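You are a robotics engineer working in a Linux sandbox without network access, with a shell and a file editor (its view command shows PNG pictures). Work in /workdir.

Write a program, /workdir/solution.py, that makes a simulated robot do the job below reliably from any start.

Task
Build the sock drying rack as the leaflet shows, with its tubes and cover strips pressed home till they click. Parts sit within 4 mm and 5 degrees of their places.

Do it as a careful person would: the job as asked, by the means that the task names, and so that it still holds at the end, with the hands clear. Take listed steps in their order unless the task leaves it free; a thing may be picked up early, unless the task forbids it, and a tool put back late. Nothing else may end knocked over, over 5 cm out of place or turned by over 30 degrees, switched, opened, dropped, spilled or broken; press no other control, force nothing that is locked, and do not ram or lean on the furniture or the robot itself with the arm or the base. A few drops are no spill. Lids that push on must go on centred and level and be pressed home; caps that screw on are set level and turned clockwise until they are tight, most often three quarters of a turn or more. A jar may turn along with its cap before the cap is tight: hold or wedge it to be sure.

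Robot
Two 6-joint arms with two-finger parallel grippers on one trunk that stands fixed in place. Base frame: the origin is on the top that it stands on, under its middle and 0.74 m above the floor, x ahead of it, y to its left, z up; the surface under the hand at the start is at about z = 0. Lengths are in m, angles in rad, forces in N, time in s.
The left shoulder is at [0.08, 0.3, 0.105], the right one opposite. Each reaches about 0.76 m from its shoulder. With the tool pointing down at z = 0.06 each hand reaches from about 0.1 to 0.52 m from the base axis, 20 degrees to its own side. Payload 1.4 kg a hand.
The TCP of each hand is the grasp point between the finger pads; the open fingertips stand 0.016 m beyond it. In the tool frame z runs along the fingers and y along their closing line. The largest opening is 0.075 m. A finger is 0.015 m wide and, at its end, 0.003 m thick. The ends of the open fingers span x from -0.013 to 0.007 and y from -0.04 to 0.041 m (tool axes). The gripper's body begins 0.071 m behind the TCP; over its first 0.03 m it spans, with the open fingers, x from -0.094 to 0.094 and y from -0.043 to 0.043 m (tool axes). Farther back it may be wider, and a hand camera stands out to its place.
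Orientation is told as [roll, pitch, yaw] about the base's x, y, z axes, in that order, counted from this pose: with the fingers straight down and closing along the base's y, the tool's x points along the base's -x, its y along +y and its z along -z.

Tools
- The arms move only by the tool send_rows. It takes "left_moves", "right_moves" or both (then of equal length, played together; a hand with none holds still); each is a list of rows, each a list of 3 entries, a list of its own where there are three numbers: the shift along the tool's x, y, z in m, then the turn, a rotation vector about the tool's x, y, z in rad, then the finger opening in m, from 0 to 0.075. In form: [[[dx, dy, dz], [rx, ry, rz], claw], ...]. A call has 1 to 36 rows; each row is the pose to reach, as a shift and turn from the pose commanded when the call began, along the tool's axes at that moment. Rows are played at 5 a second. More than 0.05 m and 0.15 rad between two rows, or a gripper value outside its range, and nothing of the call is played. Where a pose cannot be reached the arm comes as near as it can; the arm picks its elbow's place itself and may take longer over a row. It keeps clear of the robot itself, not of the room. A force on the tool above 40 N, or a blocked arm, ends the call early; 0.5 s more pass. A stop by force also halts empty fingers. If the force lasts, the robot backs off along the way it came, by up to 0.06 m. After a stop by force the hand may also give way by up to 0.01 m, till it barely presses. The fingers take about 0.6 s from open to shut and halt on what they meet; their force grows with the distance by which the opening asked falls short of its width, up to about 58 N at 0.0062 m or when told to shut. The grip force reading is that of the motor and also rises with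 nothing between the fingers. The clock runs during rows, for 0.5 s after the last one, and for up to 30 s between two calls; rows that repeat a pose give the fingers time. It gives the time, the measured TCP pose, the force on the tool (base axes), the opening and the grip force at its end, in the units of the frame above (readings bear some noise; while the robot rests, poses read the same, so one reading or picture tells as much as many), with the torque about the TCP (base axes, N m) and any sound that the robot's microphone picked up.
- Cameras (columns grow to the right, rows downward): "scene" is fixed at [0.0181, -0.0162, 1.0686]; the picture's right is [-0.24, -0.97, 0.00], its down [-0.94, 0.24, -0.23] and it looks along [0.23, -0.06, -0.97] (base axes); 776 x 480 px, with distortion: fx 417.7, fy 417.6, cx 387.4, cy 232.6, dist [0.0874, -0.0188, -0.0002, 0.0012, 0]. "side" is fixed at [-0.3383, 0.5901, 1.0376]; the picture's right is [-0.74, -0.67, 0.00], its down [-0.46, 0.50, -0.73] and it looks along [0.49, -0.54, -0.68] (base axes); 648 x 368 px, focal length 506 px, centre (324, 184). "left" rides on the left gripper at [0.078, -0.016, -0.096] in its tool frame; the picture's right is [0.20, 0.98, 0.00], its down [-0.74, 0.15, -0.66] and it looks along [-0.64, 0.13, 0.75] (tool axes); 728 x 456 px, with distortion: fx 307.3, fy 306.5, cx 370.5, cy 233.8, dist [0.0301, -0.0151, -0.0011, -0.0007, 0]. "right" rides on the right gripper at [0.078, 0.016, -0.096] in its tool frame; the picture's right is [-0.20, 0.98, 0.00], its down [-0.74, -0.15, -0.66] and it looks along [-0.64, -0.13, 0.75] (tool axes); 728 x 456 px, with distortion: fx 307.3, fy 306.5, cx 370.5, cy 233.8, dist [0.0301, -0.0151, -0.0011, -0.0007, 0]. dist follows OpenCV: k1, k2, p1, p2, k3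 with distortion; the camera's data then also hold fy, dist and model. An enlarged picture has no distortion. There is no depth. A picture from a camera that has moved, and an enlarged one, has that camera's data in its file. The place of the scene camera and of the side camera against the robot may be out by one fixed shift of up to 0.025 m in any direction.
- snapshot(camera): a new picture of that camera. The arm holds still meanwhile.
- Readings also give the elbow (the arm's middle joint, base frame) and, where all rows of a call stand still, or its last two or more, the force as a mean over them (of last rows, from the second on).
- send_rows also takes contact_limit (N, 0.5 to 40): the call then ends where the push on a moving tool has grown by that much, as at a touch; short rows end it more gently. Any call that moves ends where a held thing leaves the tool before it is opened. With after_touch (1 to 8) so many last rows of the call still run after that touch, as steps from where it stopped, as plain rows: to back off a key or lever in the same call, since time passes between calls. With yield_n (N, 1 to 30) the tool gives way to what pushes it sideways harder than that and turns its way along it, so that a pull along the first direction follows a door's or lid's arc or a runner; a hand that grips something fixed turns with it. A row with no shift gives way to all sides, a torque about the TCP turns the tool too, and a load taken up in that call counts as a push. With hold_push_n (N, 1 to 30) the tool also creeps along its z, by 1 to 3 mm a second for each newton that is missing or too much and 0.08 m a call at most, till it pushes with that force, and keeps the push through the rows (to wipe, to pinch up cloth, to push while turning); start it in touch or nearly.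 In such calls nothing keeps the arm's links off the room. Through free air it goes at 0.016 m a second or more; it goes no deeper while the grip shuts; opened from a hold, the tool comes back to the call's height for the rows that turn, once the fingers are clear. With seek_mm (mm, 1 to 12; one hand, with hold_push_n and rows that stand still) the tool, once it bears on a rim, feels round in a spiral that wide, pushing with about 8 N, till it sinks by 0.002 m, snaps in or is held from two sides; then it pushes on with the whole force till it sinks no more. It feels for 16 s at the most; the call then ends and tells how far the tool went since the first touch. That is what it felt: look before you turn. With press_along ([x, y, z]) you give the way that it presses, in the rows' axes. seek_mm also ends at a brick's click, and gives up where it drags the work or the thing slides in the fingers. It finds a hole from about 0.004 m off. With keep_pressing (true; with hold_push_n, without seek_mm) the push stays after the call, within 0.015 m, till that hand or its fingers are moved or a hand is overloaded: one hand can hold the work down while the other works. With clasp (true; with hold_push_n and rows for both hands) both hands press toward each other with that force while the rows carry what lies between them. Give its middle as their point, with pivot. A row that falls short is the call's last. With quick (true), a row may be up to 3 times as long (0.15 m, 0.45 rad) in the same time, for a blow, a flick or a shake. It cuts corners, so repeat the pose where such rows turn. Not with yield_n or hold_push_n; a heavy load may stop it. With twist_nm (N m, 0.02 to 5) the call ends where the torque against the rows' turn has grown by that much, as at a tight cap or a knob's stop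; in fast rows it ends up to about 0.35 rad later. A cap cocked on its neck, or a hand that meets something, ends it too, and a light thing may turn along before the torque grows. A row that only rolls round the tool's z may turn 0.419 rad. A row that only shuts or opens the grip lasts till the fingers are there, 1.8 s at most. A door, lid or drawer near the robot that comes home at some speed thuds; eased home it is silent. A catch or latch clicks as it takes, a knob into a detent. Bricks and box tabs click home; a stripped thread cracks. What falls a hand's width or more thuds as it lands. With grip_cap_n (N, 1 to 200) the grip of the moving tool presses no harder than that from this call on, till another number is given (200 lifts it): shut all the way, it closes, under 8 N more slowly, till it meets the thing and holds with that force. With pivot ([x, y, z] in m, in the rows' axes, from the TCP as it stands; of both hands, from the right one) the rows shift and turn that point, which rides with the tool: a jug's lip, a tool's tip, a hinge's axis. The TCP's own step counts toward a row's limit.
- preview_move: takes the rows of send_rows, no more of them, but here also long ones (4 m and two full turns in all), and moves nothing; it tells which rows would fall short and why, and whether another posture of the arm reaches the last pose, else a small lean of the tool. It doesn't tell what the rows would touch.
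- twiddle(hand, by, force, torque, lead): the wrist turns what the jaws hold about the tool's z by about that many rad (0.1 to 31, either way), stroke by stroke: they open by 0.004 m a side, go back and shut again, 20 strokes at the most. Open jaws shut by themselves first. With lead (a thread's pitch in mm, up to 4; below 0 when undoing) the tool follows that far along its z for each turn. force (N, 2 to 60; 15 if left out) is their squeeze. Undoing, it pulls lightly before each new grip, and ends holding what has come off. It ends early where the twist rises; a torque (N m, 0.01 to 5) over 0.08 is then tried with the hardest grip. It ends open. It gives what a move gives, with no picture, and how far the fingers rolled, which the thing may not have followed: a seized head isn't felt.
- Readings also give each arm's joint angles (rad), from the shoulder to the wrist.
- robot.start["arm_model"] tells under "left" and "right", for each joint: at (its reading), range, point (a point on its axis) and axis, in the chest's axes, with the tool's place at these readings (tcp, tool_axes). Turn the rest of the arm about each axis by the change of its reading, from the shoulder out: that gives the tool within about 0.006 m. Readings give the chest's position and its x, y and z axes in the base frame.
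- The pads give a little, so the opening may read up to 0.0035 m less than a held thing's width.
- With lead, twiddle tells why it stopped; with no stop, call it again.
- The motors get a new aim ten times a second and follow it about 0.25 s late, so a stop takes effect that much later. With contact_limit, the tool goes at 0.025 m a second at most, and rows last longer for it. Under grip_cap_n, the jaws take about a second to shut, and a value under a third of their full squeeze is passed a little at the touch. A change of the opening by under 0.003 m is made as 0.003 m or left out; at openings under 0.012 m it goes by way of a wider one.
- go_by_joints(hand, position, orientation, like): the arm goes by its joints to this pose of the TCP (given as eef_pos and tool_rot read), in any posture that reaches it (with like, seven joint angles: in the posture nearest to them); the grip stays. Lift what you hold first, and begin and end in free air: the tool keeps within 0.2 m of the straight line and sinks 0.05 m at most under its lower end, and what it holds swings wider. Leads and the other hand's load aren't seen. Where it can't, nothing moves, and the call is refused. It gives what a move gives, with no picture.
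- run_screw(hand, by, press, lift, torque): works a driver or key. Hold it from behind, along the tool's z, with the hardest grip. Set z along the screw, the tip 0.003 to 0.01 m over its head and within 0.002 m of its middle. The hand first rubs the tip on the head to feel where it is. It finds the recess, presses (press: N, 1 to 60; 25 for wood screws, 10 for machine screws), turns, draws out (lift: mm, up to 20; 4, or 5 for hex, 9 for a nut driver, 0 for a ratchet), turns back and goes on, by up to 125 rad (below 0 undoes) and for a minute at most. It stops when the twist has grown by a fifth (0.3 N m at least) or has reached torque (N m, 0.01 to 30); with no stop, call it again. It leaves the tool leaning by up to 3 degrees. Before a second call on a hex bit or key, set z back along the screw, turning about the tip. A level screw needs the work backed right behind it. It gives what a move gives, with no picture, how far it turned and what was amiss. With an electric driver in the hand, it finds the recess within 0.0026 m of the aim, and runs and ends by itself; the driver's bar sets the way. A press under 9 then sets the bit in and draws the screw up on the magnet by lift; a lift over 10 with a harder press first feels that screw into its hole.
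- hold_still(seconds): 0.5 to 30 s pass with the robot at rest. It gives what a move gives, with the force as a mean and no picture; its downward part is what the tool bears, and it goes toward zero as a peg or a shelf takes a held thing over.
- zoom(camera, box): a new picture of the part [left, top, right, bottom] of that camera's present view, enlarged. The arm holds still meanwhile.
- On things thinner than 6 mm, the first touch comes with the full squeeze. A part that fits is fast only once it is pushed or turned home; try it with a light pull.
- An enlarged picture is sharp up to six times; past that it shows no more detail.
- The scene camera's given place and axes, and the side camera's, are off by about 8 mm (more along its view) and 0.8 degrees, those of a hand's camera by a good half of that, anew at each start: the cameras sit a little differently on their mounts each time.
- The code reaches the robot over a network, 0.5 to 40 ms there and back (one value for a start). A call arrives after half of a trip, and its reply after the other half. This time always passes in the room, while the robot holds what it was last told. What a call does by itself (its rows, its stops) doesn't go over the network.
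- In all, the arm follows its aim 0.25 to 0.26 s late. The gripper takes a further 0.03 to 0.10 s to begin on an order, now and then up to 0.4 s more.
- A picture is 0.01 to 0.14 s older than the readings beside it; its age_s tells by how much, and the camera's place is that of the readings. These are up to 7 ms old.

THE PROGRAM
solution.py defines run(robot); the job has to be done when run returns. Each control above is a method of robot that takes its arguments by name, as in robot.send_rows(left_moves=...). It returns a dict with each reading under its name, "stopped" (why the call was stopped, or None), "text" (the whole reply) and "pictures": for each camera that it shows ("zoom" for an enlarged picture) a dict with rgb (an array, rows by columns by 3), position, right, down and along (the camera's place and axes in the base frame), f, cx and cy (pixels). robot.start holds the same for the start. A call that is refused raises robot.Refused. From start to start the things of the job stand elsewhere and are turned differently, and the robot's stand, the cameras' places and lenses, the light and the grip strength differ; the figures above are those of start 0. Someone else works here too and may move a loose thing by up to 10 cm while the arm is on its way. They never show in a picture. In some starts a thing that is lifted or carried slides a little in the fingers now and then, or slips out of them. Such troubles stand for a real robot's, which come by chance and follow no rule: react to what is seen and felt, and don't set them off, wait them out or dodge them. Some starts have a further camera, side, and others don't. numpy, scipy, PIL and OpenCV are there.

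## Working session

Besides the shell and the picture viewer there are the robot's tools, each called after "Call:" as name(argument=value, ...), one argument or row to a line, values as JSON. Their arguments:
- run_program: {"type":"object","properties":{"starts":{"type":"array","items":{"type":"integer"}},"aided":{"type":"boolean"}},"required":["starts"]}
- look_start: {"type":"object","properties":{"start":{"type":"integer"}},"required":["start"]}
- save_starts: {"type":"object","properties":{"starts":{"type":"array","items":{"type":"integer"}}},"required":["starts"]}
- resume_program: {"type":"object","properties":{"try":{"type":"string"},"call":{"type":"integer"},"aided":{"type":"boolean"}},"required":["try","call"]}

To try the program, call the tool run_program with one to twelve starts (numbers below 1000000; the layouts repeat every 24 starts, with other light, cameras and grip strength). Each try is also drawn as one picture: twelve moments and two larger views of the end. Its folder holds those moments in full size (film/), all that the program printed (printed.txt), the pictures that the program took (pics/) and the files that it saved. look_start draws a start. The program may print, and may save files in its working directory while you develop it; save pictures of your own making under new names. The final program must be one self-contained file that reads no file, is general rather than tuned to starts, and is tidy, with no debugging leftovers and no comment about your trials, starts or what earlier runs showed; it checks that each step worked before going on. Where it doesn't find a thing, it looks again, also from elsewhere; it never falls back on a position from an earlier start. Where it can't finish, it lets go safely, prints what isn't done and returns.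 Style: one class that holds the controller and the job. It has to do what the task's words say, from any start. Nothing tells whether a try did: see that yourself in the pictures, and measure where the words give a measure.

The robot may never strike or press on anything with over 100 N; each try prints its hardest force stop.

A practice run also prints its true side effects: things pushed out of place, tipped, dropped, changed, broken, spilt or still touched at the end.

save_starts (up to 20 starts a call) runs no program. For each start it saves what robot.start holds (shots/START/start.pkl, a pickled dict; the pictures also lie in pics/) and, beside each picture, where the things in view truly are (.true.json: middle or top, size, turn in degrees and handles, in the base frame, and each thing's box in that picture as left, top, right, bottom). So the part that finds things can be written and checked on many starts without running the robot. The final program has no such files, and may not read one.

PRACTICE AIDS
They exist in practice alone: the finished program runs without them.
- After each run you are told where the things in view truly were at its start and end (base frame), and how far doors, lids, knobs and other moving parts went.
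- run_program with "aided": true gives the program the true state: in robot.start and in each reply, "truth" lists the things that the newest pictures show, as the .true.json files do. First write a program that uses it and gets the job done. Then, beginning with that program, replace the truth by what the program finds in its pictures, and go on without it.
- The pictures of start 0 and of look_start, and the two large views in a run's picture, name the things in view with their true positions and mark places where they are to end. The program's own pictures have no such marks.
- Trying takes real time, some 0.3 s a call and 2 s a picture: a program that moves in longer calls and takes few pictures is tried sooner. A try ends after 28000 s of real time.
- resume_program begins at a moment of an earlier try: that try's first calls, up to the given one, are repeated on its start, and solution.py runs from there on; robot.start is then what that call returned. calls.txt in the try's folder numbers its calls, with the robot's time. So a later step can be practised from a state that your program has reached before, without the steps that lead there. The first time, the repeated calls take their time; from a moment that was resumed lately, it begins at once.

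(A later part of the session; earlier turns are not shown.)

Call:
run_program(
  starts=[1,3,13,14,9,23,11,21,17,19,20,22],
  aided=true,
)

```text
start 1: the program ran to its end; ended at 1416 s after 710 calls; force stops 0; side effects: none; picture: runs/058_start1/film.png
truly, at the start (base frame, m): rack base middle [0.359, 0.235, 0.017], turned -174.0 degrees; notched rail middle [0.314, -0.102, 0.024], turned 0.0 degrees; notched rail middle [0.368, -0.07, 0.024], turned -5.0 degrees; drying rod middle [0.143, 0.588, 0.023], turned -101.0 degrees; drying rod middle [0.176, 0.581, 0.023], turned -101.0 degrees; drying rod middle [0.21, 0.575, 0.023], turned -101.0 degrees; drying rod middle [0.243, 0.568, 0.023], turned -101.0 degrees; drying rod middle [0.277, 0.562, 0.023], turned -101.0 degrees; drying rod middle [0.31, 0.556, 0.023], turned -101.0 degrees; upright tube middle [0.49, 0.038, 0.085], turned -95.0 degrees; upright tube middle [0.485, -0.022, 0.085], turned -95.0 degrees; upright tube middle [0.48, -0.082, 0.085], turned -95.0 degrees; upright tube middle [0.474, -0.142, 0.085], turned -95.0 degrees; cover strip middle [0.137, -0.057, 0.005], turned 29.0 degrees; cover strip middle [0.254, -0.008, 0.005], turned 9.0 degrees; leaflet middle [0.66, 0.201, 0.133], turned -94.0 degrees
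truly, at the end (base frame, m): rack base middle [0.359, 0.235, 0.017], turned -174.0 degrees; notched rail middle [0.47, 0.246, 0.174], turned 6.0 degrees; notched rail middle [0.247, 0.223, 0.174], turned 6.0 degrees; drying rod middle [0.367, 0.15, 0.183], turned -174.0 degrees; drying rod middle [0.35, 0.32, 0.183], turned -174.0 degrees; drying rod middle [0.354, 0.286, 0.183], turned -174.0 degrees; drying rod middle [0.362, 0.184, 0.183], turned -174.0 degrees; drying rod middle [0.362, 0.218, 0.183], turned -174.0 degrees; drying rod middle [0.358, 0.252, 0.183], turned -174.0 degrees; upright tube middle [0.239, 0.298, 0.086], turned -87.0 degrees; upright tube middle [0.478, 0.171, 0.086], turned -39.0 degrees; upright tube middle [0.462, 0.322, 0.086], turned -102.0 degrees; upright tube middle [0.255, 0.147, 0.086], turned -167.0 degrees; cover strip middle [0.47, 0.246, 0.194], turned -174.0 degrees; cover strip middle [0.247, 0.223, 0.194], turned 6.0 degrees
the strip is no longer where it was
real 2096 cpu 157 {'send_rows': (394, 1502), 'snapshotscene': (21, 25), 'zoomscene': (124, 138), 'snapshotleft': (88, 105), 'snapshotright': (15, 19), 'zoomright': (61, 61), 'zoomleft': (5, 5), 'go_by_joints': (2, 2)}

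start 3: the program ran to its end; ended at 2019 s after 1035 calls; force stops 0; side effects: none; picture: runs/058_start3/film.png
truly, at the start (base frame, m): rack base middle [0.25, -0.168, 0.017], turned -78.0 degrees; notched rail middle [0.349, -0.5, 0.024], turned 4.0 degrees; notched rail middle [0.4, -0.47, 0.024], turned 0.0 degrees; drying rod middle [0.255, 0.163, 0.023], turned -81.0 degrees; drying rod middle [0.289, 0.168, 0.023], turned -81.0 degrees; drying rod middle [0.322, 0.174, 0.023], turned -81.0 degrees; drying rod middle [0.356, 0.179, 0.023], turned -81.0 degrees; drying rod middle [0.389, 0.185, 0.023], turned -81.0 degrees; drying rod middle [0.423, 0.19, 0.023], turned -81.0 degrees; upright tube middle [0.487, -0.368, 0.085], turned -95.0 degrees; upright tube middle [0.484, -0.427, 0.085], turned -93.0 degrees; upright tube middle [0.482, -0.487, 0.085], turned -93.0 degrees; upright tube middle [0.479, -0.547, 0.085], turned -93.0 degrees; cover strip middle [0.145, -0.523, 0.005], turned -56.0 degrees; cover strip middle [0.291, -0.45, 0.005], turned 4.0 degrees; rod rest middle [0.34, 0.177, 0.013], turned -81.0 degrees
truly, at the end (base frame, m): rack base middle [0.249, -0.169, 0.017], turned -78.0 degrees; notched rail middle [0.272, -0.278, 0.174], turned 102.0 degrees; notched rail middle [0.226, -0.059, 0.174], turned 102.0 degrees; drying rod middle [0.3, -0.159, 0.183], turned -78.0 degrees; drying rod middle [0.266, -0.165, 0.183], turned -78.0 degrees; drying rod middle [0.332, -0.152, 0.183], turned -78.0 degrees; drying rod middle [0.233, -0.171, 0.183], turned -78.0 degrees; drying rod middle [0.199, -0.179, 0.183], turned -78.0 degrees; drying rod middle [0.167, -0.186, 0.183], turned -78.0 degrees;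 upright tube middle [0.197, -0.294, 0.086], turned -81.0 degrees; upright tube middle [0.152, -0.074, 0.086], turned 19.0 degrees; upright tube middle [0.301, -0.044, 0.086], turned -108.0 degrees; upright tube middle [0.346, -0.263, 0.086], turned -35.0 degrees; cover strip middle [0.226, -0.059, 0.194], turned 102.0 degrees; cover strip middle [0.272, -0.278, 0.194], turned -78.0 degrees
the strip does not click
the strip does not click
real 2894 cpu 190 {'send_rows': (614, 2174), 'snapshotscene': (30, 35), 'zoomscene': (183, 184), 'snapshotleft': (45, 56), 'snapshotright': (92, 106), 'zoomleft': (54, 58), 'zoomright': (14, 11), 'go_by_joints': (3, 2)}

start 13: the program ran to its end; ended at 2161 s after 1016 calls; force stops 0; side effects: none; picture: runs/058_start13/film.png
truly, at the start (base frame, m): rack base middle [0.309, 0.238, 0.017], turned 6.0 degrees; notched rail middle [0.326, -0.129, 0.024], turned 1.0 degrees; notched rail middle [0.112, -0.01, 0.024], turned -173.0 degrees; drying rod middle [0.257, 0.573, 0.023], turned -106.0 degrees; drying rod middle [0.29, 0.564, 0.023], turned -106.0 degrees; drying rod middle [0.323, 0.554, 0.023], turned -106.0 degrees; drying rod middle [0.356, 0.545, 0.023], turned -106.0 degrees; drying rod middle [0.388, 0.536, 0.023], turned -106.0 degrees; drying rod middle [0.421, 0.527, 0.023], turned -106.0 degrees; upright tube middle [0.467, 0.033, 0.085], turned -89.0 degrees; upright tube middle [0.468, -0.027, 0.085], turned -89.0 degrees; upright tube middle [0.469, -0.087, 0.085], turned -89.0 degrees; upright tube middle [0.471, -0.147, 0.085], turned -89.0 degrees; cover strip middle [0.193, -0.076, 0.005], turned -8.0 degrees; cover strip middle [0.626, -0.063, 0.005], turned -177.0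 degrees; rod rest middle [0.34, 0.55, 0.013], turned -106.0 degrees
truly, at the end (base frame, m): rack base middle [0.309, 0.238, 0.017], turned 6.0 degrees; notched rail middle [0.197, 0.227, 0.174], turned 6.0 degrees; notched rail middle [0.42, 0.25, 0.174], turned -174.0 degrees; drying rod middle [0.312, 0.222, 0.183], turned -174.0 degrees; drying rod middle [0.307, 0.255, 0.183], turned -174.0 degrees; drying rod middle [0.304, 0.289, 0.183], turned -174.0 degrees; drying rod middle [0.3, 0.323, 0.183], turned -174.0 degrees; drying rod middle [0.317, 0.153, 0.183], turned -174.0 degrees; drying rod middle [0.316, 0.188, 0.183], turned -174.0 degrees; upright tube middle [0.428, 0.174, 0.086], turned -95.0 degrees; upright tube middle [0.412, 0.325, 0.086], turned -123.0 degrees; upright tube middle [0.205, 0.151, 0.086], turned -67.0 degrees; upright tube middle [0.189, 0.302, 0.086], turned 6.0 degrees; cover strip middle [0.42, 0.25, 0.194], turned 6.0 degrees; cover strip middle [0.197, 0.227, 0.194], turned -174.0 degrees
the strip is no longer where it was
the strip does not click
the strip does not click
real 3199 cpu 206 {'send_rows': (595, 2420), 'snapshotscene': (28, 33), 'zoomscene': (160, 170), 'snapshotleft': (104, 122), 'snapshotright': (31, 38), 'zoomright': (73, 73), 'zoomleft': (10, 12), 'go_by_joints': (15, 33)}

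start 14: the program ran to its end; ended at 2091 s after 957 calls; force stops 0; side effects: none; picture: runs/058_start14/film.png
truly, at the start (base frame, m): rack base middle [0.291, -0.327, 0.017], turned 178.0 degrees; notched rail middle [0.07, -0.579, 0.024], turned 172.0 degrees; notched rail middle [0.344, -0.742, 0.024], turned 170.0 degrees; drying rod middle [0.235, -0.001, 0.023], turned -107.0 degrees; drying rod middle [0.268, -0.011, 0.023], turned -107.0 degrees; drying rod middle [0.3, -0.021, 0.023], turned -107.0 degrees; drying rod middle [0.333, -0.031, 0.023], turned -107.0 degrees; drying rod middle [0.365, -0.041, 0.023], turned -107.0 degrees; drying rod middle [0.398, -0.051, 0.023], turned -107.0 degrees; upright tube middle [0.481, -0.543, 0.085], turned -102.0 degrees; upright tube middle [0.468, -0.602, 0.085], turned -102.0 degrees; upright tube middle [0.455, -0.66, 0.085], turned -102.0 degrees; upright tube middle [0.442, -0.719, 0.085], turned -102.0 degrees; cover strip middle [0.187, -0.67, 0.005], turned -13.0 degrees; cover strip middle [0.26, -0.622, 0.005], turned 4.0 degrees; small hanger middle [0.447, 0.325, 0.005], turned -90.0 degrees
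truly, at the end (base frame, m): rack base middle [0.291, -0.327, 0.017], turned 178.0 degrees; notched rail middle [0.179, -0.323, 0.174], turned 178.0 degrees; notched rail middle [0.403, -0.33, 0.174], turned 178.0 degrees; drying rod middle [0.291, -0.276, 0.183], turned 178.0 degrees; drying rod middle [0.295, -0.242, 0.183], turned -2.0 degrees; drying rod middle [0.288, -0.378, 0.183], turned 178.0 degrees; drying rod middle [0.286, -0.412, 0.183], turned 178.0 degrees; drying rod middle [0.29, -0.344, 0.183], turned 178.0 degrees; drying rod middle [0.291, -0.31, 0.183], turned 178.0 degrees; upright tube middle [0.182, -0.246, 0.086], turned -97.0 degrees; upright tube middle [0.176, -0.398, 0.086], turned 160.0 degrees; upright tube middle [0.406, -0.255, 0.086], turned -14.0 degrees; upright tube middle [0.4, -0.407, 0.086], turned -14.0 degrees; cover strip middle [0.403, -0.33, 0.194], turned 178.0 degrees; cover strip middle [0.179, -0.323, 0.194], turned -2.0 degrees
the strip does not click
the strip does not click
real 3289 cpu 195 {'send_rows': (567, 2557), 'snapshotscene': (26, 30), 'zoomscene': (145, 159), 'snapshotleft': (46, 46), 'snapshotright': (82, 93), 'zoomleft': (53, 54), 'zoomright': (14, 13), 'go_by_joints': (24, 65)}

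start 9: the program ran to its end; ended at 1425 s after 728 calls; force stops 0; side effects: none; picture: runs/058_start9/film.png
truly, at the start (base frame, m): rack base middle [0.236, 0.003, 0.017], turned 168.0 degrees; notched rail middle [0.336, -0.309, 0.024], turned 9.0 degrees; notched rail middle [0.398, -0.286, 0.024], turned 0.0 degrees; drying rod middle [0.252, 0.317, 0.023], turned -59.0 degrees; drying rod middle [0.281, 0.335, 0.023], turned -59.0 degrees; drying rod middle [0.31, 0.352, 0.023], turned -59.0 degrees; drying rod middle [0.339, 0.37, 0.023], turned -59.0 degrees; drying rod middle [0.368, 0.388, 0.023], turned -59.0 degrees; drying rod middle [0.397, 0.405, 0.023], turned -59.0 degrees; upright tube middle [0.465, -0.234, 0.085], turned -96.0 degrees; upright tube middle [0.475, -0.297, 0.085], turned -85.0 degrees; upright tube middle [0.481, -0.357, 0.085], turned -85.0 degrees; upright tube middle [0.486, -0.417, 0.085], turned -85.0 degrees; cover strip middle [0.155, -0.335, 0.005], turned -177.0 degrees; cover strip middle [0.249, -0.258, 0.005], turned -14.0 degrees; rod rest middle [0.325, 0.362, 0.013], turned -59.0 degrees
truly, at the end (base frame, m): rack base middle [0.236, 0.003, 0.017], turned 168.0 degrees; notched rail middle [0.345, -0.021, 0.174], turned 168.0 degrees; notched rail middle [0.127, 0.026, 0.174], turned -12.0 degrees; drying rod middle [0.23, -0.014, 0.183], turned -12.0 degrees; drying rod middle [0.239, 0.02, 0.183], turned -12.0 degrees; drying rod middle [0.225, -0.048, 0.183], turned -12.0 degrees; drying rod middle [0.216, -0.08, 0.183], turned -12.0 degrees; drying rod middle [0.245, 0.053, 0.183], turned -12.0 degrees; drying rod middle [0.252, 0.086, 0.183], turned -12.0 degrees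; upright tube middle [0.329, -0.095, 0.086], turned -62.0 degrees; upright tube middle [0.11, -0.047, 0.086], turned 116.0 degrees; upright tube middle [0.143, 0.101, 0.086], turned 127.0 degrees; upright tube middle [0.362, 0.053, 0.086], turned 4.0 degrees; cover strip middle [0.127, 0.026, 0.194], turned -12.0 degrees; cover strip middle [0.345, -0.021, 0.194], turned -12.0 degrees
the strip is no longer where it was
real 2124 cpu 170 {'send_rows': (396, 1503), 'snapshotscene': (21, 27), 'zoomscene': (132, 143), 'snapshotleft': (43, 51), 'snapshotright': (64, 75), 'zoomleft': (41, 42), 'zoomright': (29, 27), 'go_by_joints': (2, 2)}

start 23: the program ran to its end; ended at 2174 s after 1051 calls; force stops 1, the hardest at 73 N; side effects: none; picture: runs/058_start23/film.png
truly, at the start (base frame, m): rack base middle [0.319, 0.019, 0.017], turned -102.0 degrees; notched rail middle [0.59, -0.381, 0.024], turned -23.0 degrees; notched rail middle [0.134, 0.036, 0.024], turned -176.0 degrees; drying rod middle [0.195, 0.413, 0.023], turned -111.0 degrees; drying rod middle [0.227, 0.401, 0.023], turned -111.0 degrees; drying rod middle [0.259, 0.389, 0.023], turned -111.0 degrees; drying rod middle [0.291, 0.377, 0.023], turned -111.0 degrees; drying rod middle [0.322, 0.364, 0.023], turned -111.0 degrees; drying rod middle [0.354, 0.352, 0.023], turned -111.0 degrees; upright tube middle [0.443, -0.2, 0.085], turned -93.0 degrees; upright tube middle [0.44, -0.26, 0.085], turned -93.0 degrees; upright tube middle [0.437, -0.32, 0.085], turned -93.0 degrees; upright tube middle [0.434, -0.38, 0.085], turned -93.0 degrees; cover strip middle [0.161, -0.23, 0.005], turned 0.0 degrees; cover strip middle [0.312, -0.257, 0.005], turned 149.0 degrees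; tube holder middle [0.438, -0.29, 0.016], turned -93.0 degrees
truly, at the end (base frame, m): rack base middle [0.319, 0.019, 0.017], turned -102.0 degrees; notched rail middle [0.296, -0.09, 0.174], turned -102.0 degrees; notched rail middle [0.342, 0.13, 0.174], turned -102.0 degrees; drying rod middle [0.335, 0.016, 0.183], turned -102.0 degrees; drying rod middle [0.236, 0.039, 0.183], turned 78.0 degrees; drying rod middle [0.402, 0.005, 0.183], turned -102.0 degrees; drying rod middle [0.303, 0.026, 0.183], turned 78.0 degrees; drying rod middle [0.369, 0.009, 0.183], turned 78.0 degrees; drying rod middle [0.269, 0.029, 0.183], turned 78.0 degrees; upright tube middle [0.416, 0.114, 0.086], turned -60.0 degrees; upright tube middle [0.267, 0.144, 0.086], turned 16.0 degrees; upright tube middle [0.222, -0.075, 0.086], turned -102.0 degrees; upright tube middle [0.371, -0.106, 0.086], turned -9.0 degrees; cover strip middle [0.342, 0.13, 0.194], turned -101.0 degrees; cover strip middle [0.296, -0.09, 0.194], turned 78.0 degrees
the strip does not click
the strip does not click
real 3270 cpu 222 {'send_rows': (617, 2504), 'snapshotscene': (28, 32), 'zoomscene': (164, 173), 'snapshotleft': (79, 90), 'snapshotright': (66, 79), 'zoomleft': (43, 41), 'zoomright': (49, 48), 'go_by_joints': (5, 6)}

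start 11: the program ran to its end; ended at 2224 s after 1117 calls; force stops 0; side effects: none; picture: runs/058_start11/film.png
truly, at the start (base frame, m): rack base middle [0.278, -0.225, 0.017], turned 177.0 degrees; notched rail middle [0.405, -0.771, 0.024], turned 115.0 degrees; notched rail middle [0.303, -0.578, 0.024], turned -4.0 degrees; drying rod middle [0.209, 0.059, 0.023], turned -79.0 degrees; drying rod middle [0.243, 0.065, 0.023], turned -79.0 degrees; drying rod middle [0.276, 0.072, 0.023], turned -79.0 degrees; drying rod middle [0.309, 0.078, 0.023], turned -79.0 degrees; drying rod middle [0.343, 0.085, 0.023], turned -79.0 degrees; drying rod middle [0.376, 0.092, 0.023], turned -79.0 degrees; upright tube middle [0.476, -0.481, 0.085], turned -98.0 degrees; upright tube middle [0.468, -0.54, 0.085], turned -98.0 degrees; upright tube middle [0.46, -0.6, 0.085], turned -98.0 degrees; upright tube middle [0.453, -0.659, 0.085], turned -98.0 degrees; cover strip middle [0.204, -0.575, 0.005], turned 2.0 degrees; cover strip middle [0.099, -0.535, 0.005], turned -146.0 degrees; small hanger middle [0.447, 0.425, 0.005], turned -90.0 degrees
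truly, at the end (base frame, m): rack base middle [0.279, -0.225, 0.017], turned 177.0 degrees; notched rail middle [0.167, -0.219, 0.174], turned 177.0 degrees; notched rail middle [0.39, -0.23, 0.174], turned 177.0 degrees; drying rod middle [0.282, -0.14, 0.183], turned 177.0 degrees; drying rod middle [0.28, -0.242, 0.183], turned 177.0 degrees; drying rod middle [0.279, -0.174, 0.183], turned 177.0 degrees; drying rod middle [0.279, -0.208, 0.183], turned 177.0 degrees; drying rod middle [0.274, -0.309, 0.183], turned 177.0 degrees; drying rod middle [0.275, -0.275, 0.183], turned 177.0 degrees; upright tube middle [0.163, -0.295, 0.086], turned -102.0 degrees; upright tube middle [0.171, -0.143, 0.086], turned -94.0 degrees; upright tube middle [0.394, -0.154, 0.086], turned -2.0 degrees; upright tube middle [0.387, -0.306, 0.086], turned -111.0 degrees; cover strip middle [0.39, -0.23, 0.194], turned 177.0 degrees; cover strip middle [0.167, -0.219, 0.194], turned 177.0 degrees
stopped in row 5 (right hand): the held thing left the tool; the commanded pose is now the measured one
stopped in row 10 (right hand): the held thing left the tool; the commanded pose is now the measured one
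the strip does not click
the strip does not click
real 3389 cpu 195 {'send_rows': (648, 2581), 'snapshotscene': (32, 43), 'zoomscene': (212, 219), 'snapshotleft': (31, 32), 'snapshotright': (99, 113), 'zoomleft': (66, 67), 'go_by_joints': (23, 49), 'hold_still': (2, 2), 'zoomright': (4, 3)}

start 21: the program ran to its end; ended at 1941 s after 962 calls; force stops 0; side effects: none; picture: runs/058_start21/film.png
truly, at the start (base frame, m): rack base middle [0.353, 0.172, 0.017], turned 2.0 degrees; notched rail middle [0.565, -0.106, 0.024], turned -11.0 degrees; notched rail middle [0.325, -0.118, 0.024], turned -1.0 degrees; drying rod middle [0.241, 0.59, 0.023], turned -115.0 degrees; drying rod middle [0.272, 0.575, 0.023], turned -115.0 degrees; drying rod middle [0.303, 0.561, 0.023], turned -115.0 degrees; drying rod middle [0.333, 0.547, 0.023], turned -115.0 degrees; drying rod middle [0.364, 0.532, 0.023], turned -115.0 degrees; drying rod middle [0.395, 0.518, 0.023], turned -115.0 degrees; upright tube middle [0.412, -0.006, 0.085], turned -90.0 degrees; upright tube middle [0.412, -0.066, 0.085], turned -90.0 degrees; upright tube middle [0.412, -0.126, 0.085], turned -90.0 degrees; upright tube middle [0.413, -0.186, 0.085], turned -90.0 degrees; cover strip middle [0.088, 0.002, 0.005], turned 179.0 degrees; cover strip middle [0.27, -0.109, 0.005], turned 2.0 degrees; tube holder middle [0.412, -0.096, 0.016], turned -90.0 degrees
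truly, at the end (base frame, m): rack base middle [0.353, 0.172, 0.017], turned 2.0 degrees; notched rail middle [0.241, 0.166, 0.174], turned 2.0 degrees; notched rail middle [0.464, 0.177, 0.174], turned 2.0 degrees; drying rod middle [0.357, 0.087, 0.183], turned -177.0 degrees; drying rod middle [0.351, 0.222, 0.183], turned -177.0 degrees; drying rod middle [0.355, 0.121, 0.183], turned -178.0 degrees; drying rod middle [0.353, 0.154, 0.183], turned -178.0 degrees; drying rod middle [0.35, 0.256, 0.183], turned -177.0 degrees; drying rod middle [0.35, 0.189, 0.183], turned -177.0 degrees; upright tube middle [0.237, 0.243, 0.086], turned -58.0 degrees; upright tube middle [0.468, 0.101, 0.086], turned -165.0 degrees; upright tube middle [0.461, 0.252, 0.086], turned 26.0 degrees; upright tube middle [0.244, 0.091, 0.086], turned -59.0 degrees; cover strip middle [0.241, 0.166, 0.194], turned -178.0 degrees; cover strip middle [0.464, 0.177, 0.194], turned 3.0 degrees
the strip does not click
the strip does not click
real 2885 cpu 184 {'send_rows': (565, 2192), 'snapshotscene': (26, 31), 'zoomscene': (151, 163), 'snapshotleft': (94, 105), 'snapshotright': (40, 45), 'zoomleft': (25, 22), 'zoomright': (58, 59), 'go_by_joints': (3, 2)}

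start 17: the program ran to its end; ended at 2051 s after 973 calls; force stops 0; side effects: none; picture: runs/058_start17/film.png
truly, at the start (base frame, m): rack base middle [0.405, -0.004, 0.017], turned -89.0 degrees; notched rail middle [0.325, -0.43, 0.024], turned -177.0 degrees; notched rail middle [0.394, -0.33, 0.024], turned 9.0 degrees; drying rod middle [0.308, 0.307, 0.023], turned -77.0 degrees; drying rod middle [0.341, 0.315, 0.023], turned -77.0 degrees; drying rod middle [0.374, 0.322, 0.023], turned -77.0 degrees; drying rod middle [0.407, 0.33, 0.023], turned -77.0 degrees; drying rod middle [0.44, 0.337, 0.023], turned -77.0 degrees; drying rod middle [0.473, 0.345, 0.023], turned -77.0 degrees; upright tube middle [0.488, -0.258, 0.085], turned -92.0 degrees; upright tube middle [0.485, -0.318, 0.085], turned -92.0 degrees; upright tube middle [0.483, -0.378, 0.085], turned -92.0 degrees; upright tube middle [0.48, -0.438, 0.085], turned -92.0 degrees; cover strip middle [0.161, -0.18, 0.005], turned -168.0 degrees; cover strip middle [0.251, -0.289, 0.005], turned 7.0 degrees; rod rest middle [0.391, 0.326, 0.013], turned -77.0 degrees
truly, at the end (base frame, m): rack base middle [0.406, -0.004, 0.017], turned -89.0 degrees; notched rail middle [0.404, 0.109, 0.174], turned -89.0 degrees; notched rail middle [0.407, -0.116, 0.174], turned 91.0 degrees; drying rod middle [0.32, -0.007, 0.183], turned -89.0 degrees; drying rod middle [0.389, -0.004, 0.183], turned -89.0 degrees; drying rod middle [0.355, -0.005, 0.183], turned -89.0 degrees; drying rod middle [0.491, -0.002, 0.183], turned -89.0 degrees; drying rod middle [0.422, -0.004, 0.183], turned 91.0 degrees; drying rod middle [0.457, -0.001, 0.183], turned 91.0 degrees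; upright tube middle [0.332, -0.118, 0.086], turned -113.0 degrees; upright tube middle [0.484, -0.114, 0.086], turned -4.0 degrees; upright tube middle [0.479, 0.11, 0.086], turned 18.0 degrees; upright tube middle [0.327, 0.106, 0.086], turned 2.0 degrees; cover strip middle [0.404, 0.109, 0.194], turned 91.0 degrees; cover strip middle [0.407, -0.116, 0.194], turned -89.0 degrees
the strip does not click
the strip does not click
real 3013 cpu 207 {'send_rows': (573, 2283), 'snapshotscene': (26, 31), 'zoomscene': (152, 166), 'snapshotleft': (72, 75), 'snapshotright': (63, 76), 'zoomleft': (41, 44), 'zoomright': (43, 41), 'go_by_joints': (3, 3)}

start 19: the program ran to its end; ended at 1945 s after 956 calls; force stops 0; side effects: none; picture: runs/058_start19/film.png
truly, at the start (base frame, m): rack base middle [0.319, -0.243, 0.017], turned 179.0 degrees; notched rail middle [0.32, -0.477, 0.024], turned 160.0 degrees; notched rail middle [0.4, -0.57, 0.024], turned 0.0 degrees; drying rod middle [0.161, 0.048, 0.023], turned -66.0 degrees; drying rod middle [0.192, 0.062, 0.023], turned -66.0 degrees; drying rod middle [0.223, 0.076, 0.023], turned -66.0 degrees; drying rod middle [0.254, 0.089, 0.023], turned -66.0 degrees; drying rod middle [0.285, 0.103, 0.023], turned -66.0 degrees; drying rod middle [0.316, 0.117, 0.023], turned -66.0 degrees; upright tube middle [0.468, -0.471, 0.085], turned -84.0 degrees; upright tube middle [0.475, -0.53, 0.085], turned -84.0 degrees; upright tube middle [0.481, -0.59, 0.085], turned -84.0 degrees; upright tube middle [0.488, -0.65, 0.085], turned -84.0 degrees; cover strip middle [0.203, -0.485, 0.005], turned -16.0 degrees; cover strip middle [0.109, -0.493, 0.005], turned 169.0 degrees; small hanger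 middle [0.447, 0.425, 0.005], turned -90.0 degrees
truly, at the end (base frame, m): rack base middle [0.318, -0.244, 0.017], turned 179.0 degrees; notched rail middle [0.43, -0.247, 0.174], turned -2.0 degrees; notched rail middle [0.207, -0.241, 0.174], turned 179.0 degrees; drying rod middle [0.316, -0.329, 0.183], turned 178.0 degrees; drying rod middle [0.321, -0.193, 0.183], turned 179.0 degrees; drying rod middle [0.318, -0.227, 0.183], turned 178.0 degrees; drying rod middle [0.318, -0.158, 0.183], turned -1.0 degrees; drying rod middle [0.318, -0.295, 0.183], turned 178.0 degrees; drying rod middle [0.317, -0.261, 0.183], turned 178.0 degrees; upright tube middle [0.205, -0.317, 0.086], turned -111.0 degrees; upright tube middle [0.432, -0.171, 0.086], turned -121.0 degrees; upright tube middle [0.208, -0.165, 0.086], turned -52.0 degrees; upright tube middle [0.428, -0.323, 0.086], turned -36.0 degrees; cover strip middle [0.43, -0.247, 0.194], turned -2.0 degrees; cover strip middle [0.207, -0.241, 0.194], turned -1.0 degrees
the strip does not click
the strip does not click
real 2872 cpu 176 {'send_rows': (576, 2216), 'snapshotscene': (26, 29), 'zoomscene': (149, 150), 'snapshotleft': (29, 34), 'snapshotright': (101, 110), 'zoomleft': (63, 64), 'zoomright': (9, 9), 'go_by_joints': (3, 2)}

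start 20: the program ran to its end; ended at 1996 s after 980 calls; force stops 0; side effects: none; picture: runs/058_start20/film.png
truly, at the start (base frame, m): rack base middle [0.202, 0.007, 0.017], turned 98.0 degrees; notched rail middle [0.323, -0.392, 0.024], turned -176.0 degrees; notched rail middle [0.399, -0.282, 0.024], turned -1.0 degrees; drying rod middle [0.279, 0.324, 0.023], turned -63.0 degrees; drying rod middle [0.309, 0.34, 0.023], turned -63.0 degrees; drying rod middle [0.339, 0.355, 0.023], turned -63.0 degrees; drying rod middle [0.37, 0.371, 0.023], turned -63.0 degrees; drying rod middle [0.4, 0.386, 0.023], turned -63.0 degrees; drying rod middle [0.43, 0.401, 0.023], turned -63.0 degrees; upright tube middle [0.475, -0.223, 0.085], turned -88.0 degrees; upright tube middle [0.477, -0.283, 0.085], turned -88.0 degrees; upright tube middle [0.479, -0.343, 0.085], turned -85.0 degrees; upright tube middle [0.482, -0.402, 0.085], turned -88.0 degrees; cover strip middle [0.154, -0.315, 0.005], turned 173.0 degrees; cover strip middle [0.258, -0.283, 0.005], turned -7.0 degrees; tube holder middle [0.479, -0.312, 0.016], turned -88.0 degrees
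truly, at the end (base frame, m): rack base middle [0.202, 0.007, 0.017], turned 98.0 degrees; notched rail middle [0.187, 0.117, 0.174], turned -82.0 degrees; notched rail middle [0.216, -0.104, 0.174], turned -82.0 degrees; drying rod middle [0.286, 0.02, 0.183], turned -82.0 degrees; drying rod middle [0.218, 0.011, 0.183], turned -82.0 degrees; drying rod middle [0.117, -0.004, 0.183], turned -82.0 degrees; drying rod middle [0.151, 0.003, 0.183], turned 98.0 degrees; drying rod middle [0.252, 0.015, 0.183], turned 98.0 degrees; drying rod middle [0.184, 0.006, 0.183], turned 98.0 degrees; upright tube middle [0.292, -0.094, 0.086], turned 15.0 degrees; upright tube middle [0.141, -0.114, 0.086], turned -73.0 degrees; upright tube middle [0.112, 0.108, 0.086], turned 123.0 degrees; upright tube middle [0.262, 0.128, 0.086], turned 21.0 degrees; cover strip middle [0.216, -0.104, 0.194], turned -83.0 degrees; cover strip middle [0.187, 0.117, 0.194], turned 97.0 degrees
the strip does not click
the strip does not click
real 2925 cpu 210 {'send_rows': (571, 2175), 'snapshotscene': (26, 31), 'zoomscene': (155, 165), 'snapshotleft': (64, 73), 'snapshotright': (74, 85), 'zoomleft': (49, 50), 'zoomright': (38, 40), 'go_by_joints': (3, 2)}

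start 22: the program ran to its end; ended at 2020 s after 1029 calls; force stops 0; side effects: none; picture: runs/058_start22/film.png
truly, at the start (base frame, m): rack base middle [0.314, 0.128, 0.017], turned -89.0 degrees; notched rail middle [0.297, -0.147, 0.024], turned -13.0 degrees; notched rail middle [0.391, -0.14, 0.024], turned 3.0 degrees; drying rod middle [0.23, 0.482, 0.023], turned -102.0 degrees; drying rod middle [0.263, 0.475, 0.023], turned -102.0 degrees; drying rod middle [0.297, 0.468, 0.023], turned -102.0 degrees; drying rod middle [0.33, 0.461, 0.023], turned -102.0 degrees; drying rod middle [0.363, 0.455, 0.023], turned -102.0 degrees; drying rod middle [0.397, 0.448, 0.023], turned -102.0 degrees; upright tube middle [0.49, -0.013, 0.085], turned -94.0 degrees; upright tube middle [0.486, -0.073, 0.085], turned -94.0 degrees; upright tube middle [0.481, -0.133, 0.085], turned -94.0 degrees; upright tube middle [0.477, -0.193, 0.085], turned -94.0 degrees; cover strip middle [0.046, -0.104, 0.005], turned 71.0 degrees; cover strip middle [0.326, -0.359, 0.005], turned -103.0 degrees; rod rest middle [0.314, 0.465, 0.013], turned -102.0 degrees
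truly, at the end (base frame, m): rack base middle [0.313, 0.128, 0.017], turned -89.0 degrees; notched rail middle [0.311, 0.24, 0.174], turned 91.0 degrees; notched rail middle [0.315, 0.015, 0.174], turned -89.0 degrees; drying rod middle [0.228, 0.127, 0.183], turned 91.0 degrees; drying rod middle [0.296, 0.126, 0.183], turned 91.0 degrees; drying rod middle [0.33, 0.128, 0.183], turned -89.0 degrees; drying rod middle [0.398, 0.129, 0.183], turned 91.0 degrees; drying rod middle [0.364, 0.129, 0.183], turned 91.0 degrees; drying rod middle [0.262, 0.126, 0.183], turned 91.0 degrees; upright tube middle [0.234, 0.238, 0.086], turned -124.0 degrees; upright tube middle [0.386, 0.241, 0.086], turned -136.0 degrees; upright tube middle [0.24, 0.014, 0.086], turned -68.0 degrees; upright tube middle [0.392, 0.017, 0.086], turned -113.0 degrees; cover strip middle [0.315, 0.015, 0.194], turned -89.0 degrees; cover strip middle [0.311, 0.24, 0.194], turned -89.0 degrees
stopped in row 7 (left hand): the held thing left the tool; the commanded pose is now the measured one
the strip does not click
the strip does not click
stopped in row 6 (left hand): the held thing left the tool; the commanded pose is now the measured one
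real 3102 cpu 193 {'send_rows': (595, 2362), 'snapshotscene': (30, 35), 'zoomscene': (176, 191), 'snapshotleft': (99, 106), 'snapshotright': (36, 43), 'zoomleft': (19, 18), 'zoomright': (63, 61), 'go_by_joints': (9, 7), 'hold_still': (2, 2)}
```

```bash
cd /workdir && cp old/final_050.py solution.py && ./brief.sh 58 | sed -E 's/ [0-9]+:[lr]-(tube|rod|rail)\*?\.//g' | cut -c1-900; grep -h "STOPPED" runs/05[678]_start*/log.txt | grep -v "left the tool" | cut -c1-200; grep -l "STOPPED.*\(force\|blocked\)" runs/05[678]_start*/log.txt
```

```text
058_start1 567:l-strip. P* <628 SPOIL> 628:l-strip <633 the strip is no longer where it was > <641 LOSE strip [83.6 45.8  5. ]> 651:l-strip. P*
058_start11 268:r-rail <268 wide 58> <281 stopped in row 5 (right hand): the held thing left the tool; the comma> <282 LOSE rail [ 400.2 -708.8  134.2]> 319:r-rail <331 stopped in row 10 (right hand): the held thing left the tool; the comm> <332 LOSE rail [ 321.1 -740.2  241.2]> 369:r-rail laid 706:r-strip. P* <764 SPOIL> 764:r-strip <777 TURN right> <796 TURNED to left gap 0.019 grasp [20.9  0.  17.8]> laid 826:l-strip nw. P <925 the strip does not click > P <992 the strip does not click > 997:l-strip <1010 TURN left> <1027 TURNED to right gap 0.019 grasp [40.8 -0.  16.4]> laid 1059:r-strip. P*
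058_start13 105:l-tube M*. 586:l-strip <592 the strip is no longer where it was > <599 LOSE strip [193.6 -72.3   5. ]> 606:l-strip. P* <662 SPOIL> 662:r-strip <662 wide 66> <674 TURN right> <689 TURNED to left gap 0.0191 grasp [39.8  0.  16.2]> laid 719:l-strip. P <815 the strip does not click > P <884 the strip does not click > 889:r-strip <903 TURN right> <921 TURNED to left gap 0.0191 grasp [-0.8  0.  17.2]> laid 952:l-strip. P*
058_start14 <561 SPOIL> 561:r-strip <572 TURN right> <593 TURNED to left gap 0.0192 grasp [59.7  0.  17.5]> laid 624:l-strip nw. P <708 the strip does not click > P <772 the strip does not click > 783:r-strip <783 wide 46> <793 TURN right> <809 TURNED to left gap 0.019 grasp [-0.  -0.  18.5]> laid 840:l-strip nw. P* 894:r-strip. P*
058_start17 576:r-strip. P* <635 SPOIL> 635:l-strip <647 TURN left> <662 TURNED to right gap 0.0192 grasp [39.5  0.  17.9]> laid 689:l-strip. P <786 the strip does not click > P <840 the strip does not click > 845:l-strip <856 TURN left> <872 TURNED to right gap 0.0192 grasp [80.  -0.  18.4]> laid 903:l-strip. P*
058_start19 580:r-strip. P* <633 SPOIL> 633:r-strip <646 TURN right> <661 TURNED to left gap 0.019 grasp [ 1.   0.  16.8]> laid 689:l-strip nw. P <778 the strip does not click > P <834 the strip does not click > 839:l-strip <853 TURN left> <870 TURNED to right gap 0.019 grasp [39.4  0.  18.9]> laid 899:r-strip. P*
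058_start20 <583 SPOIL> 583:r-strip <597 TURN right> <616 TURNED to left gap 0.019 grasp [59.   0.  16.4]>. P <716 the strip does not click > P <766 the strip does not click > 771:l-strip <782 TURN left> <799 TURNED to right gap 0.019 grasp [19.1  0.  16.9]> laid 828:r-strip. P* 888:r-strip laid 924:r-strip. P*
058_start21 575:l-strip. P* <642 SPOIL> 642:l-strip <655 TURN left> <672 TURNED to right gap 0.0191 grasp [-0.8  0.  17.1]> laid 703:r-strip. P <787 the strip does not click > P <841 the strip does not click > 846:l-strip <858 TURN left> <875 TURNED to right gap 0.0191 grasp [19.5  0.  16. ]> laid 904:r-strip. P*
058_start22 231:l-rail <243 stopped in row 7 (left hand): the held thing left the tool; the comman> <244 LOSE rail [ 294.9 -160.5   82.8]> <622 SPOIL> 622:r-strip <636 TURN right> <653 TURNED to left gap 0.019 grasp [82.4  0.  15.3]> laid 683:l-strip. P <779 the strip does not click > P <830 the strip does not click > 835:l-strip <847 TURN left> <862 TURNED to right gap 0.019 grasp [40.9  0.  17.4]> laid 891:l-strip <901 stopped in row 6 (left hand): the held thing left the tool; the comman> <902 LOSE strip [ 396.7 -316.5   42. ]> 915:l-strip. P* 973:r-strip. P*
058_start23 279:r-rail <279 wide 62>. 576:r-strip. P* <638 SPOIL> 638:l-strip <651 TURN left> <669 TURNED to right gap 0.019 grasp [39.3  0.  17.3]> laid 698:r-strip laid 735:l-strip. P <832 the strip does not click > P <883 the strip does not click > 888:l-strip <899 TURN left> <915 TURNED to right gap 0.0192 grasp [39.2  0.  17.8]> laid 944:r-strip laid 980:l-strip. P*
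058_start3 453:l-rod nw. 485:l-rod nw. 517:l-rod nw. 553:r-strip. P* <615 SPOIL> 615:r-strip <625 TURN right> <642 TURNED to left gap 0.0192 grasp [80.6  0.  16.3]> laid 672:l-strip laid 712:r-strip. P <805 the strip does not click > P <855 the strip does not click > 860:r-strip <871 TURN right> <888 TURNED to left gap 0.019 grasp [19.6 -0.  16.3]> <908 LOSE strip [351.5 325.5  15.1]> laid 928:l-strip <958 LOSE strip [171.5  82.4  15.1]> laid 977:r-strip. P*
058_start9 580:r-strip. P* <643 SPOIL> 643:r-strip <647 the strip is no longer where it was > <654 LOSE strip [ 164.8 -405.6    5. ]> 664:r-strip. P*
[742 1481s] STOPPED stopped in row 12 (left hand): the arm was blocked (hand on something outside); the commanded pose is now the measured one
[745 1492s] STOPPED stopped in row 13 (left hand): the arm was blocked (hand on something outside); the commanded pose is now the measured one
[760 1530s] STOPPED stopped in row 12 (left hand): the arm was blocked; the commanded pose is now the measured one
[763 1542s] STOPPED stopped in row 13 (left hand): the arm was blocked; the commanded pose is now the measured one
[797 1501s] STOPPED stopped in row 11 (left hand): the arm was blocked (hand on something outside); the commanded pose is now the measured one
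[800 1514s] STOPPED stopped in row 16 (left hand): the arm was blocked (hand on something outside); the commanded pose is now the measured one
[812 1545s] STOPPED stopped in row 16 (left hand): the arm was blocked (hand on something outside); the commanded pose is now the measured one
[814 1554s] STOPPED stopped in row 36 (left hand): the arm was blocked (hand on something outside); the commanded pose is now the measured one
[816 1563s] STOPPED stopped in row 36 (left hand): the arm was blocked (hand on something outside); the commanded pose is now the measured one
[842 1632s] STOPPED stopped in row 11 (left hand): the arm was blocked (hand on something outside); the commanded pose is now the measured one
[845 1645s] STOPPED stopped in row 16 (left hand): the arm was blocked (hand on something outside); the commanded pose is now the measured one
[866 1699s] STOPPED stopped in row 11 (left hand): the arm was blocked (hand on something outside); the commanded pose is now the measured one
[868 1708s] STOPPED stopped in row 36 (left hand): the arm was blocked (hand on something outside); the commanded pose is now the measured one
[880 1738s] STOPPED stopped in row 16 (left hand): the arm was blocked (hand on something outside); the commanded pose is now the measured one
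[882 1747s] STOPPED stopped in row 36 (left hand): the arm was blocked (hand on something outside); the commanded pose is now the measured one
[884 1756s] STOPPED stopped in row 36 (left hand): the arm was blocked (hand on something outside); the commanded pose is now the measured one
[910 1823s] STOPPED stopped in row 11 (left hand): the arm was blocked (hand on something outside); the commanded pose is now the measured one
[913 1836s] STOPPED stopped in row 16 (left hand): the arm was blocked (hand on something outside); the commanded pose is now the measured one
[235 478s] STOPPED stopped in row 15 (right hand): the arm was blocked; the commanded pose is now the measured one
[808 1655s] STOPPED stopped in row 11 (right hand): the arm was blocked; the commanded pose is now the measured one
[810 1664s] STOPPED stopped in row 36 (right hand): the arm was blocked; the commanded pose is now the measured one
[826 1699s] STOPPED stopped in row 9 (right hand): the arm was blocked (hand on something outside); the commanded pose is now the measured one
[839 1738s] STOPPED stopped in row 18 (right hand): the arm was blocked (hand on something outside); the commanded pose is now the measured one
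[841 1748s] STOPPED stopped in row 36 (right hand): the arm was blocked (hand on something outside); the commanded pose is now the measured one
[843 1756s] STOPPED stopped in row 36 (right hand): the arm was blocked; the commanded pose is now the measured one
[855 1787s] STOPPED stopped in row 15 (right hand): the arm was blocked; the commanded pose is now the measured one
[857 1796s] STOPPED stopped in row 36 (right hand): the arm was blocked; the commanded pose is now the measured one
[859 1805s] STOPPED stopped in row 36 (right hand): the arm was blocked; the commanded pose is now the measured one
[1029 2102s] STOPPED stopped in row 14 (right hand): the arm was blocked (hand on something outside); the commanded pose is now the measured one
[1031 2111s] STOPPED stopped in row 36 (right hand): the arm was blocked (hand on something outside); the commanded pose is now the measured one
[1033 2120s] STOPPED stopped in row 36 (right hand): the arm was blocked (hand on something outside); the commanded pose is now the measured one
[1044 2143s] STOPPED stopped in row 10 (right hand): the arm was blocked (hand on something outside); the commanded pose is now the measured one
[1046 2152s] STOPPED stopped in row 36 (right hand): the arm was blocked (hand on something outside); the commanded pose is now the measured one
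[678 1386s] STOPPED stopped in row 17 (left hand): the arm was blocked (hand on something outside); the commanded pose is now the measured one
[680 1395s] STOPPED stopped in row 36 (left hand): the arm was blocked (hand on something outside); the commanded pose is now the measured one
[682 1404s] STOPPED stopped in row 36 (left hand): the arm was blocked (hand on something outside); the commanded pose is now the measured one
[695 1438s] STOPPED stopped in row 12 (left hand): the arm was blocked; the commanded pose is now the measured one
[698 1449s] STOPPED stopped in row 12 (left hand): the arm was blocked; the commanded pose is now the measured one
[710 1481s] STOPPED stopped in row 17 (left hand): the arm was blocked (hand on something outside); the commanded pose is now the measured one
[712 1490s] STOPPED stopped in row 36 (left hand): the arm was blocked (hand on something outside); the commanded pose is now the measured one
[714 1499s] STOPPED stopped in row 36 (left hand): the arm was blocked (hand on something outside); the commanded pose is now the measured one
[738 1566s] STOPPED stopped in row 17 (left hand): the arm was blocked (hand on something outside); the commanded pose is now the measured one
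[740 1575s] STOPPED stopped in row 36 (left hand): the arm was blocked (hand on something outside); the commanded pose is now the measured one
[743 1586s] STOPPED stopped in row 11 (left hand): the arm was blocked (hand on something outside); the commanded pose is now the measured one
[755 1615s] STOPPED stopped in row 12 (left hand): the arm was blocked; the commanded pose is now the measured one
[758 1627s] STOPPED stopped in row 17 (left hand): the arm was blocked; the commanded pose is now the measured one
[768 1650s] STOPPED stopped in row 17 (left hand): the arm was blocked (hand on something outside); the commanded pose is now the measured one
[770 1659s] STOPPED stopped in row 36 (left hand): the arm was blocked (hand on something outside); the commanded pose is now the measured one
[772 1668s] STOPPED stopped in row 36 (left hand): the arm was blocked (hand on something outside); the commanded pose is now the measured one
[804 1655s] STOPPED stopped in row 10 (left hand): the arm was blocked (hand on something outside); the commanded pose is now the measured one
[875 1624s] STOPPED stopped in row 11 (left hand): the arm was blocked (hand on something outside); the commanded pose is now the measured one
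[878 1637s] STOPPED stopped in row 16 (left hand): the arm was blocked (hand on something outside); the commanded pose is now the measured one
[889 1663s] STOPPED stopped in row 16 (left hand): the arm was blocked (hand on something outside); the commanded pose is now the measured one
[891 1672s] STOPPED stopped in row 36 (left hand): the arm was blocked (hand on something outside); the commanded pose is now the measured one
[893 1681s] STOPPED stopped in row 36 (left hand): the arm was blocked (hand on something outside); the commanded pose is now the measured one
[919 1751s] STOPPED stopped in row 11 (left hand): the arm was blocked (hand on something outside); the commanded pose is now the measured one
[922 1764s] STOPPED stopped in row 16 (left hand): the arm was blocked (hand on something outside); the commanded pose is now the measured one
[942 1821s] STOPPED stopped in row 11 (left hand): the arm was blocked (hand on something outside); the commanded pose is now the measured one
[945 1833s] STOPPED stopped in row 16 (left hand): the arm was blocked (hand on something outside); the commanded pose is now the measured one
[960 1869s] STOPPED stopped in row 12 (left hand): the arm was blocked; the commanded pose is now the measured one
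[962 1878s] STOPPED stopped in row 36 (left hand): the arm was blocked (hand on something outside); the commanded pose is now the measured one
[987 1941s] STOPPED stopped in row 11 (left hand): the arm was blocked (hand on something outside); the commanded pose is now the measured one
[989 1950s] STOPPED stopped in row 36 (left hand): the arm was blocked (hand on something outside); the commanded pose is now the measured one
[832 1696s] STOPPED stopped in row 11 (right hand): the arm was blocked (hand on something outside); the commanded pose is now the measured one
[834 1705s] STOPPED stopped in row 36 (right hand): the arm was blocked (hand on something outside); the commanded pose is now the measured one
[848 1739s] STOPPED stopped in row 8 (right hand): the arm was blocked (hand on something outside); the commanded pose is now the measured one
[861 1778s] STOPPED stopped in row 18 (right hand): the arm was blocked (hand on something outside); the commanded pose is now the measured one
[863 1787s] STOPPED stopped in row 36 (right hand): the arm was blocked (hand on something outside); the commanded pose is now the measured one
[865 1796s] STOPPED stopped in row 36 (right hand): the arm was blocked (hand on something outside); the commanded pose is now the measured one
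[879 1837s] STOPPED stopped in row 11 (right hand): the arm was blocked; the commanded pose is now the measured one
[881 1846s] STOPPED stopped in row 36 (right hand): the arm was blocked; the commanded pose is now the measured one
[1009 2145s] STOPPED stopped in row 11 (right hand): the arm was blocked; the commanded pose is now the measured one
[670 1380s] STOPPED stopped in row 17 (left hand): the arm was blocked (hand on something outside); the commanded pose is now the measured one
[672 1388s] STOPPED stopped in row 36 (left hand): the arm was blocked (hand on something outside); the commanded pose is now the measured one
[674 1398s] STOPPED stopped in row 36 (left hand): the arm was blocked (hand on something outside); the commanded pose is now the measured one
[686 1427s] STOPPED stopped in row 12 (left hand): the arm was blocked; the commanded pose is now the measured one
[689 1438s] STOPPED stopped in row 11 (left hand): the arm was blocked; the commanded pose is now the measured one
[701 1469s] STOPPED stopped in row 17 (left hand): the arm was blocked (hand on something outside); the commanded pose is now the measured one
[703 1478s] STOPPED stopped in row 36 (left hand): the arm was blocked (hand on something outside); the commanded pose is now the measured one
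[705 1487s] STOPPED stopped in row 36 (left hand): the arm was blocked (hand on something outside); the commanded pose is now the measured one
[729 1554s] STOPPED stopped in row 17 (left hand): the arm was blocked (hand on something outside); the commanded pose is now the measured one
[731 1563s] STOPPED stopped in row 36 (left hand): the arm was blocked (hand on something outside); the commanded pose is now the measured one
[733 1572s] STOPPED stopped in row 36 (left hand): the arm was blocked (hand on something outside); the commanded pose is now the measured one
[748 1607s] STOPPED stopped in row 12 (left hand): the arm was blocked; the commanded pose is now the measured one
[751 1620s] STOPPED stopped in row 17 (left hand): the arm was blocked; the commanded pose is now the measured one
[765 1653s] STOPPED stopped in row 17 (left hand): the arm was blocked (hand on something outside); the commanded pose is now the measured one
[767 1662s] STOPPED stopped in row 36 (left hand): the arm was blocked (hand on something outside); the commanded pose is now the measured one
[769 1671s] STOPPED stopped in row 36 (left hand): the arm was blocked (hand on something outside); the commanded pose is now the measured one
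[887 1934s] STOPPED stopped in row 17 (left hand): the arm was blocked (hand on something outside); the commanded pose is now the measured one
[787 1601s] STOPPED stopped in row 8 (left hand): the force on the tool passed its limit at 73 N (the readings are from after the stop); the commanded pose is now the measured one
runs/056_start10/log.txt
runs/056_start11/log.txt
runs/057_start13/log.txt
runs/057_start14/log.txt
runs/057_start4/log.txt
runs/058_start11/log.txt
runs/058_start13/log.txt
runs/058_start14/log.txt
runs/058_start23/log.txt
```

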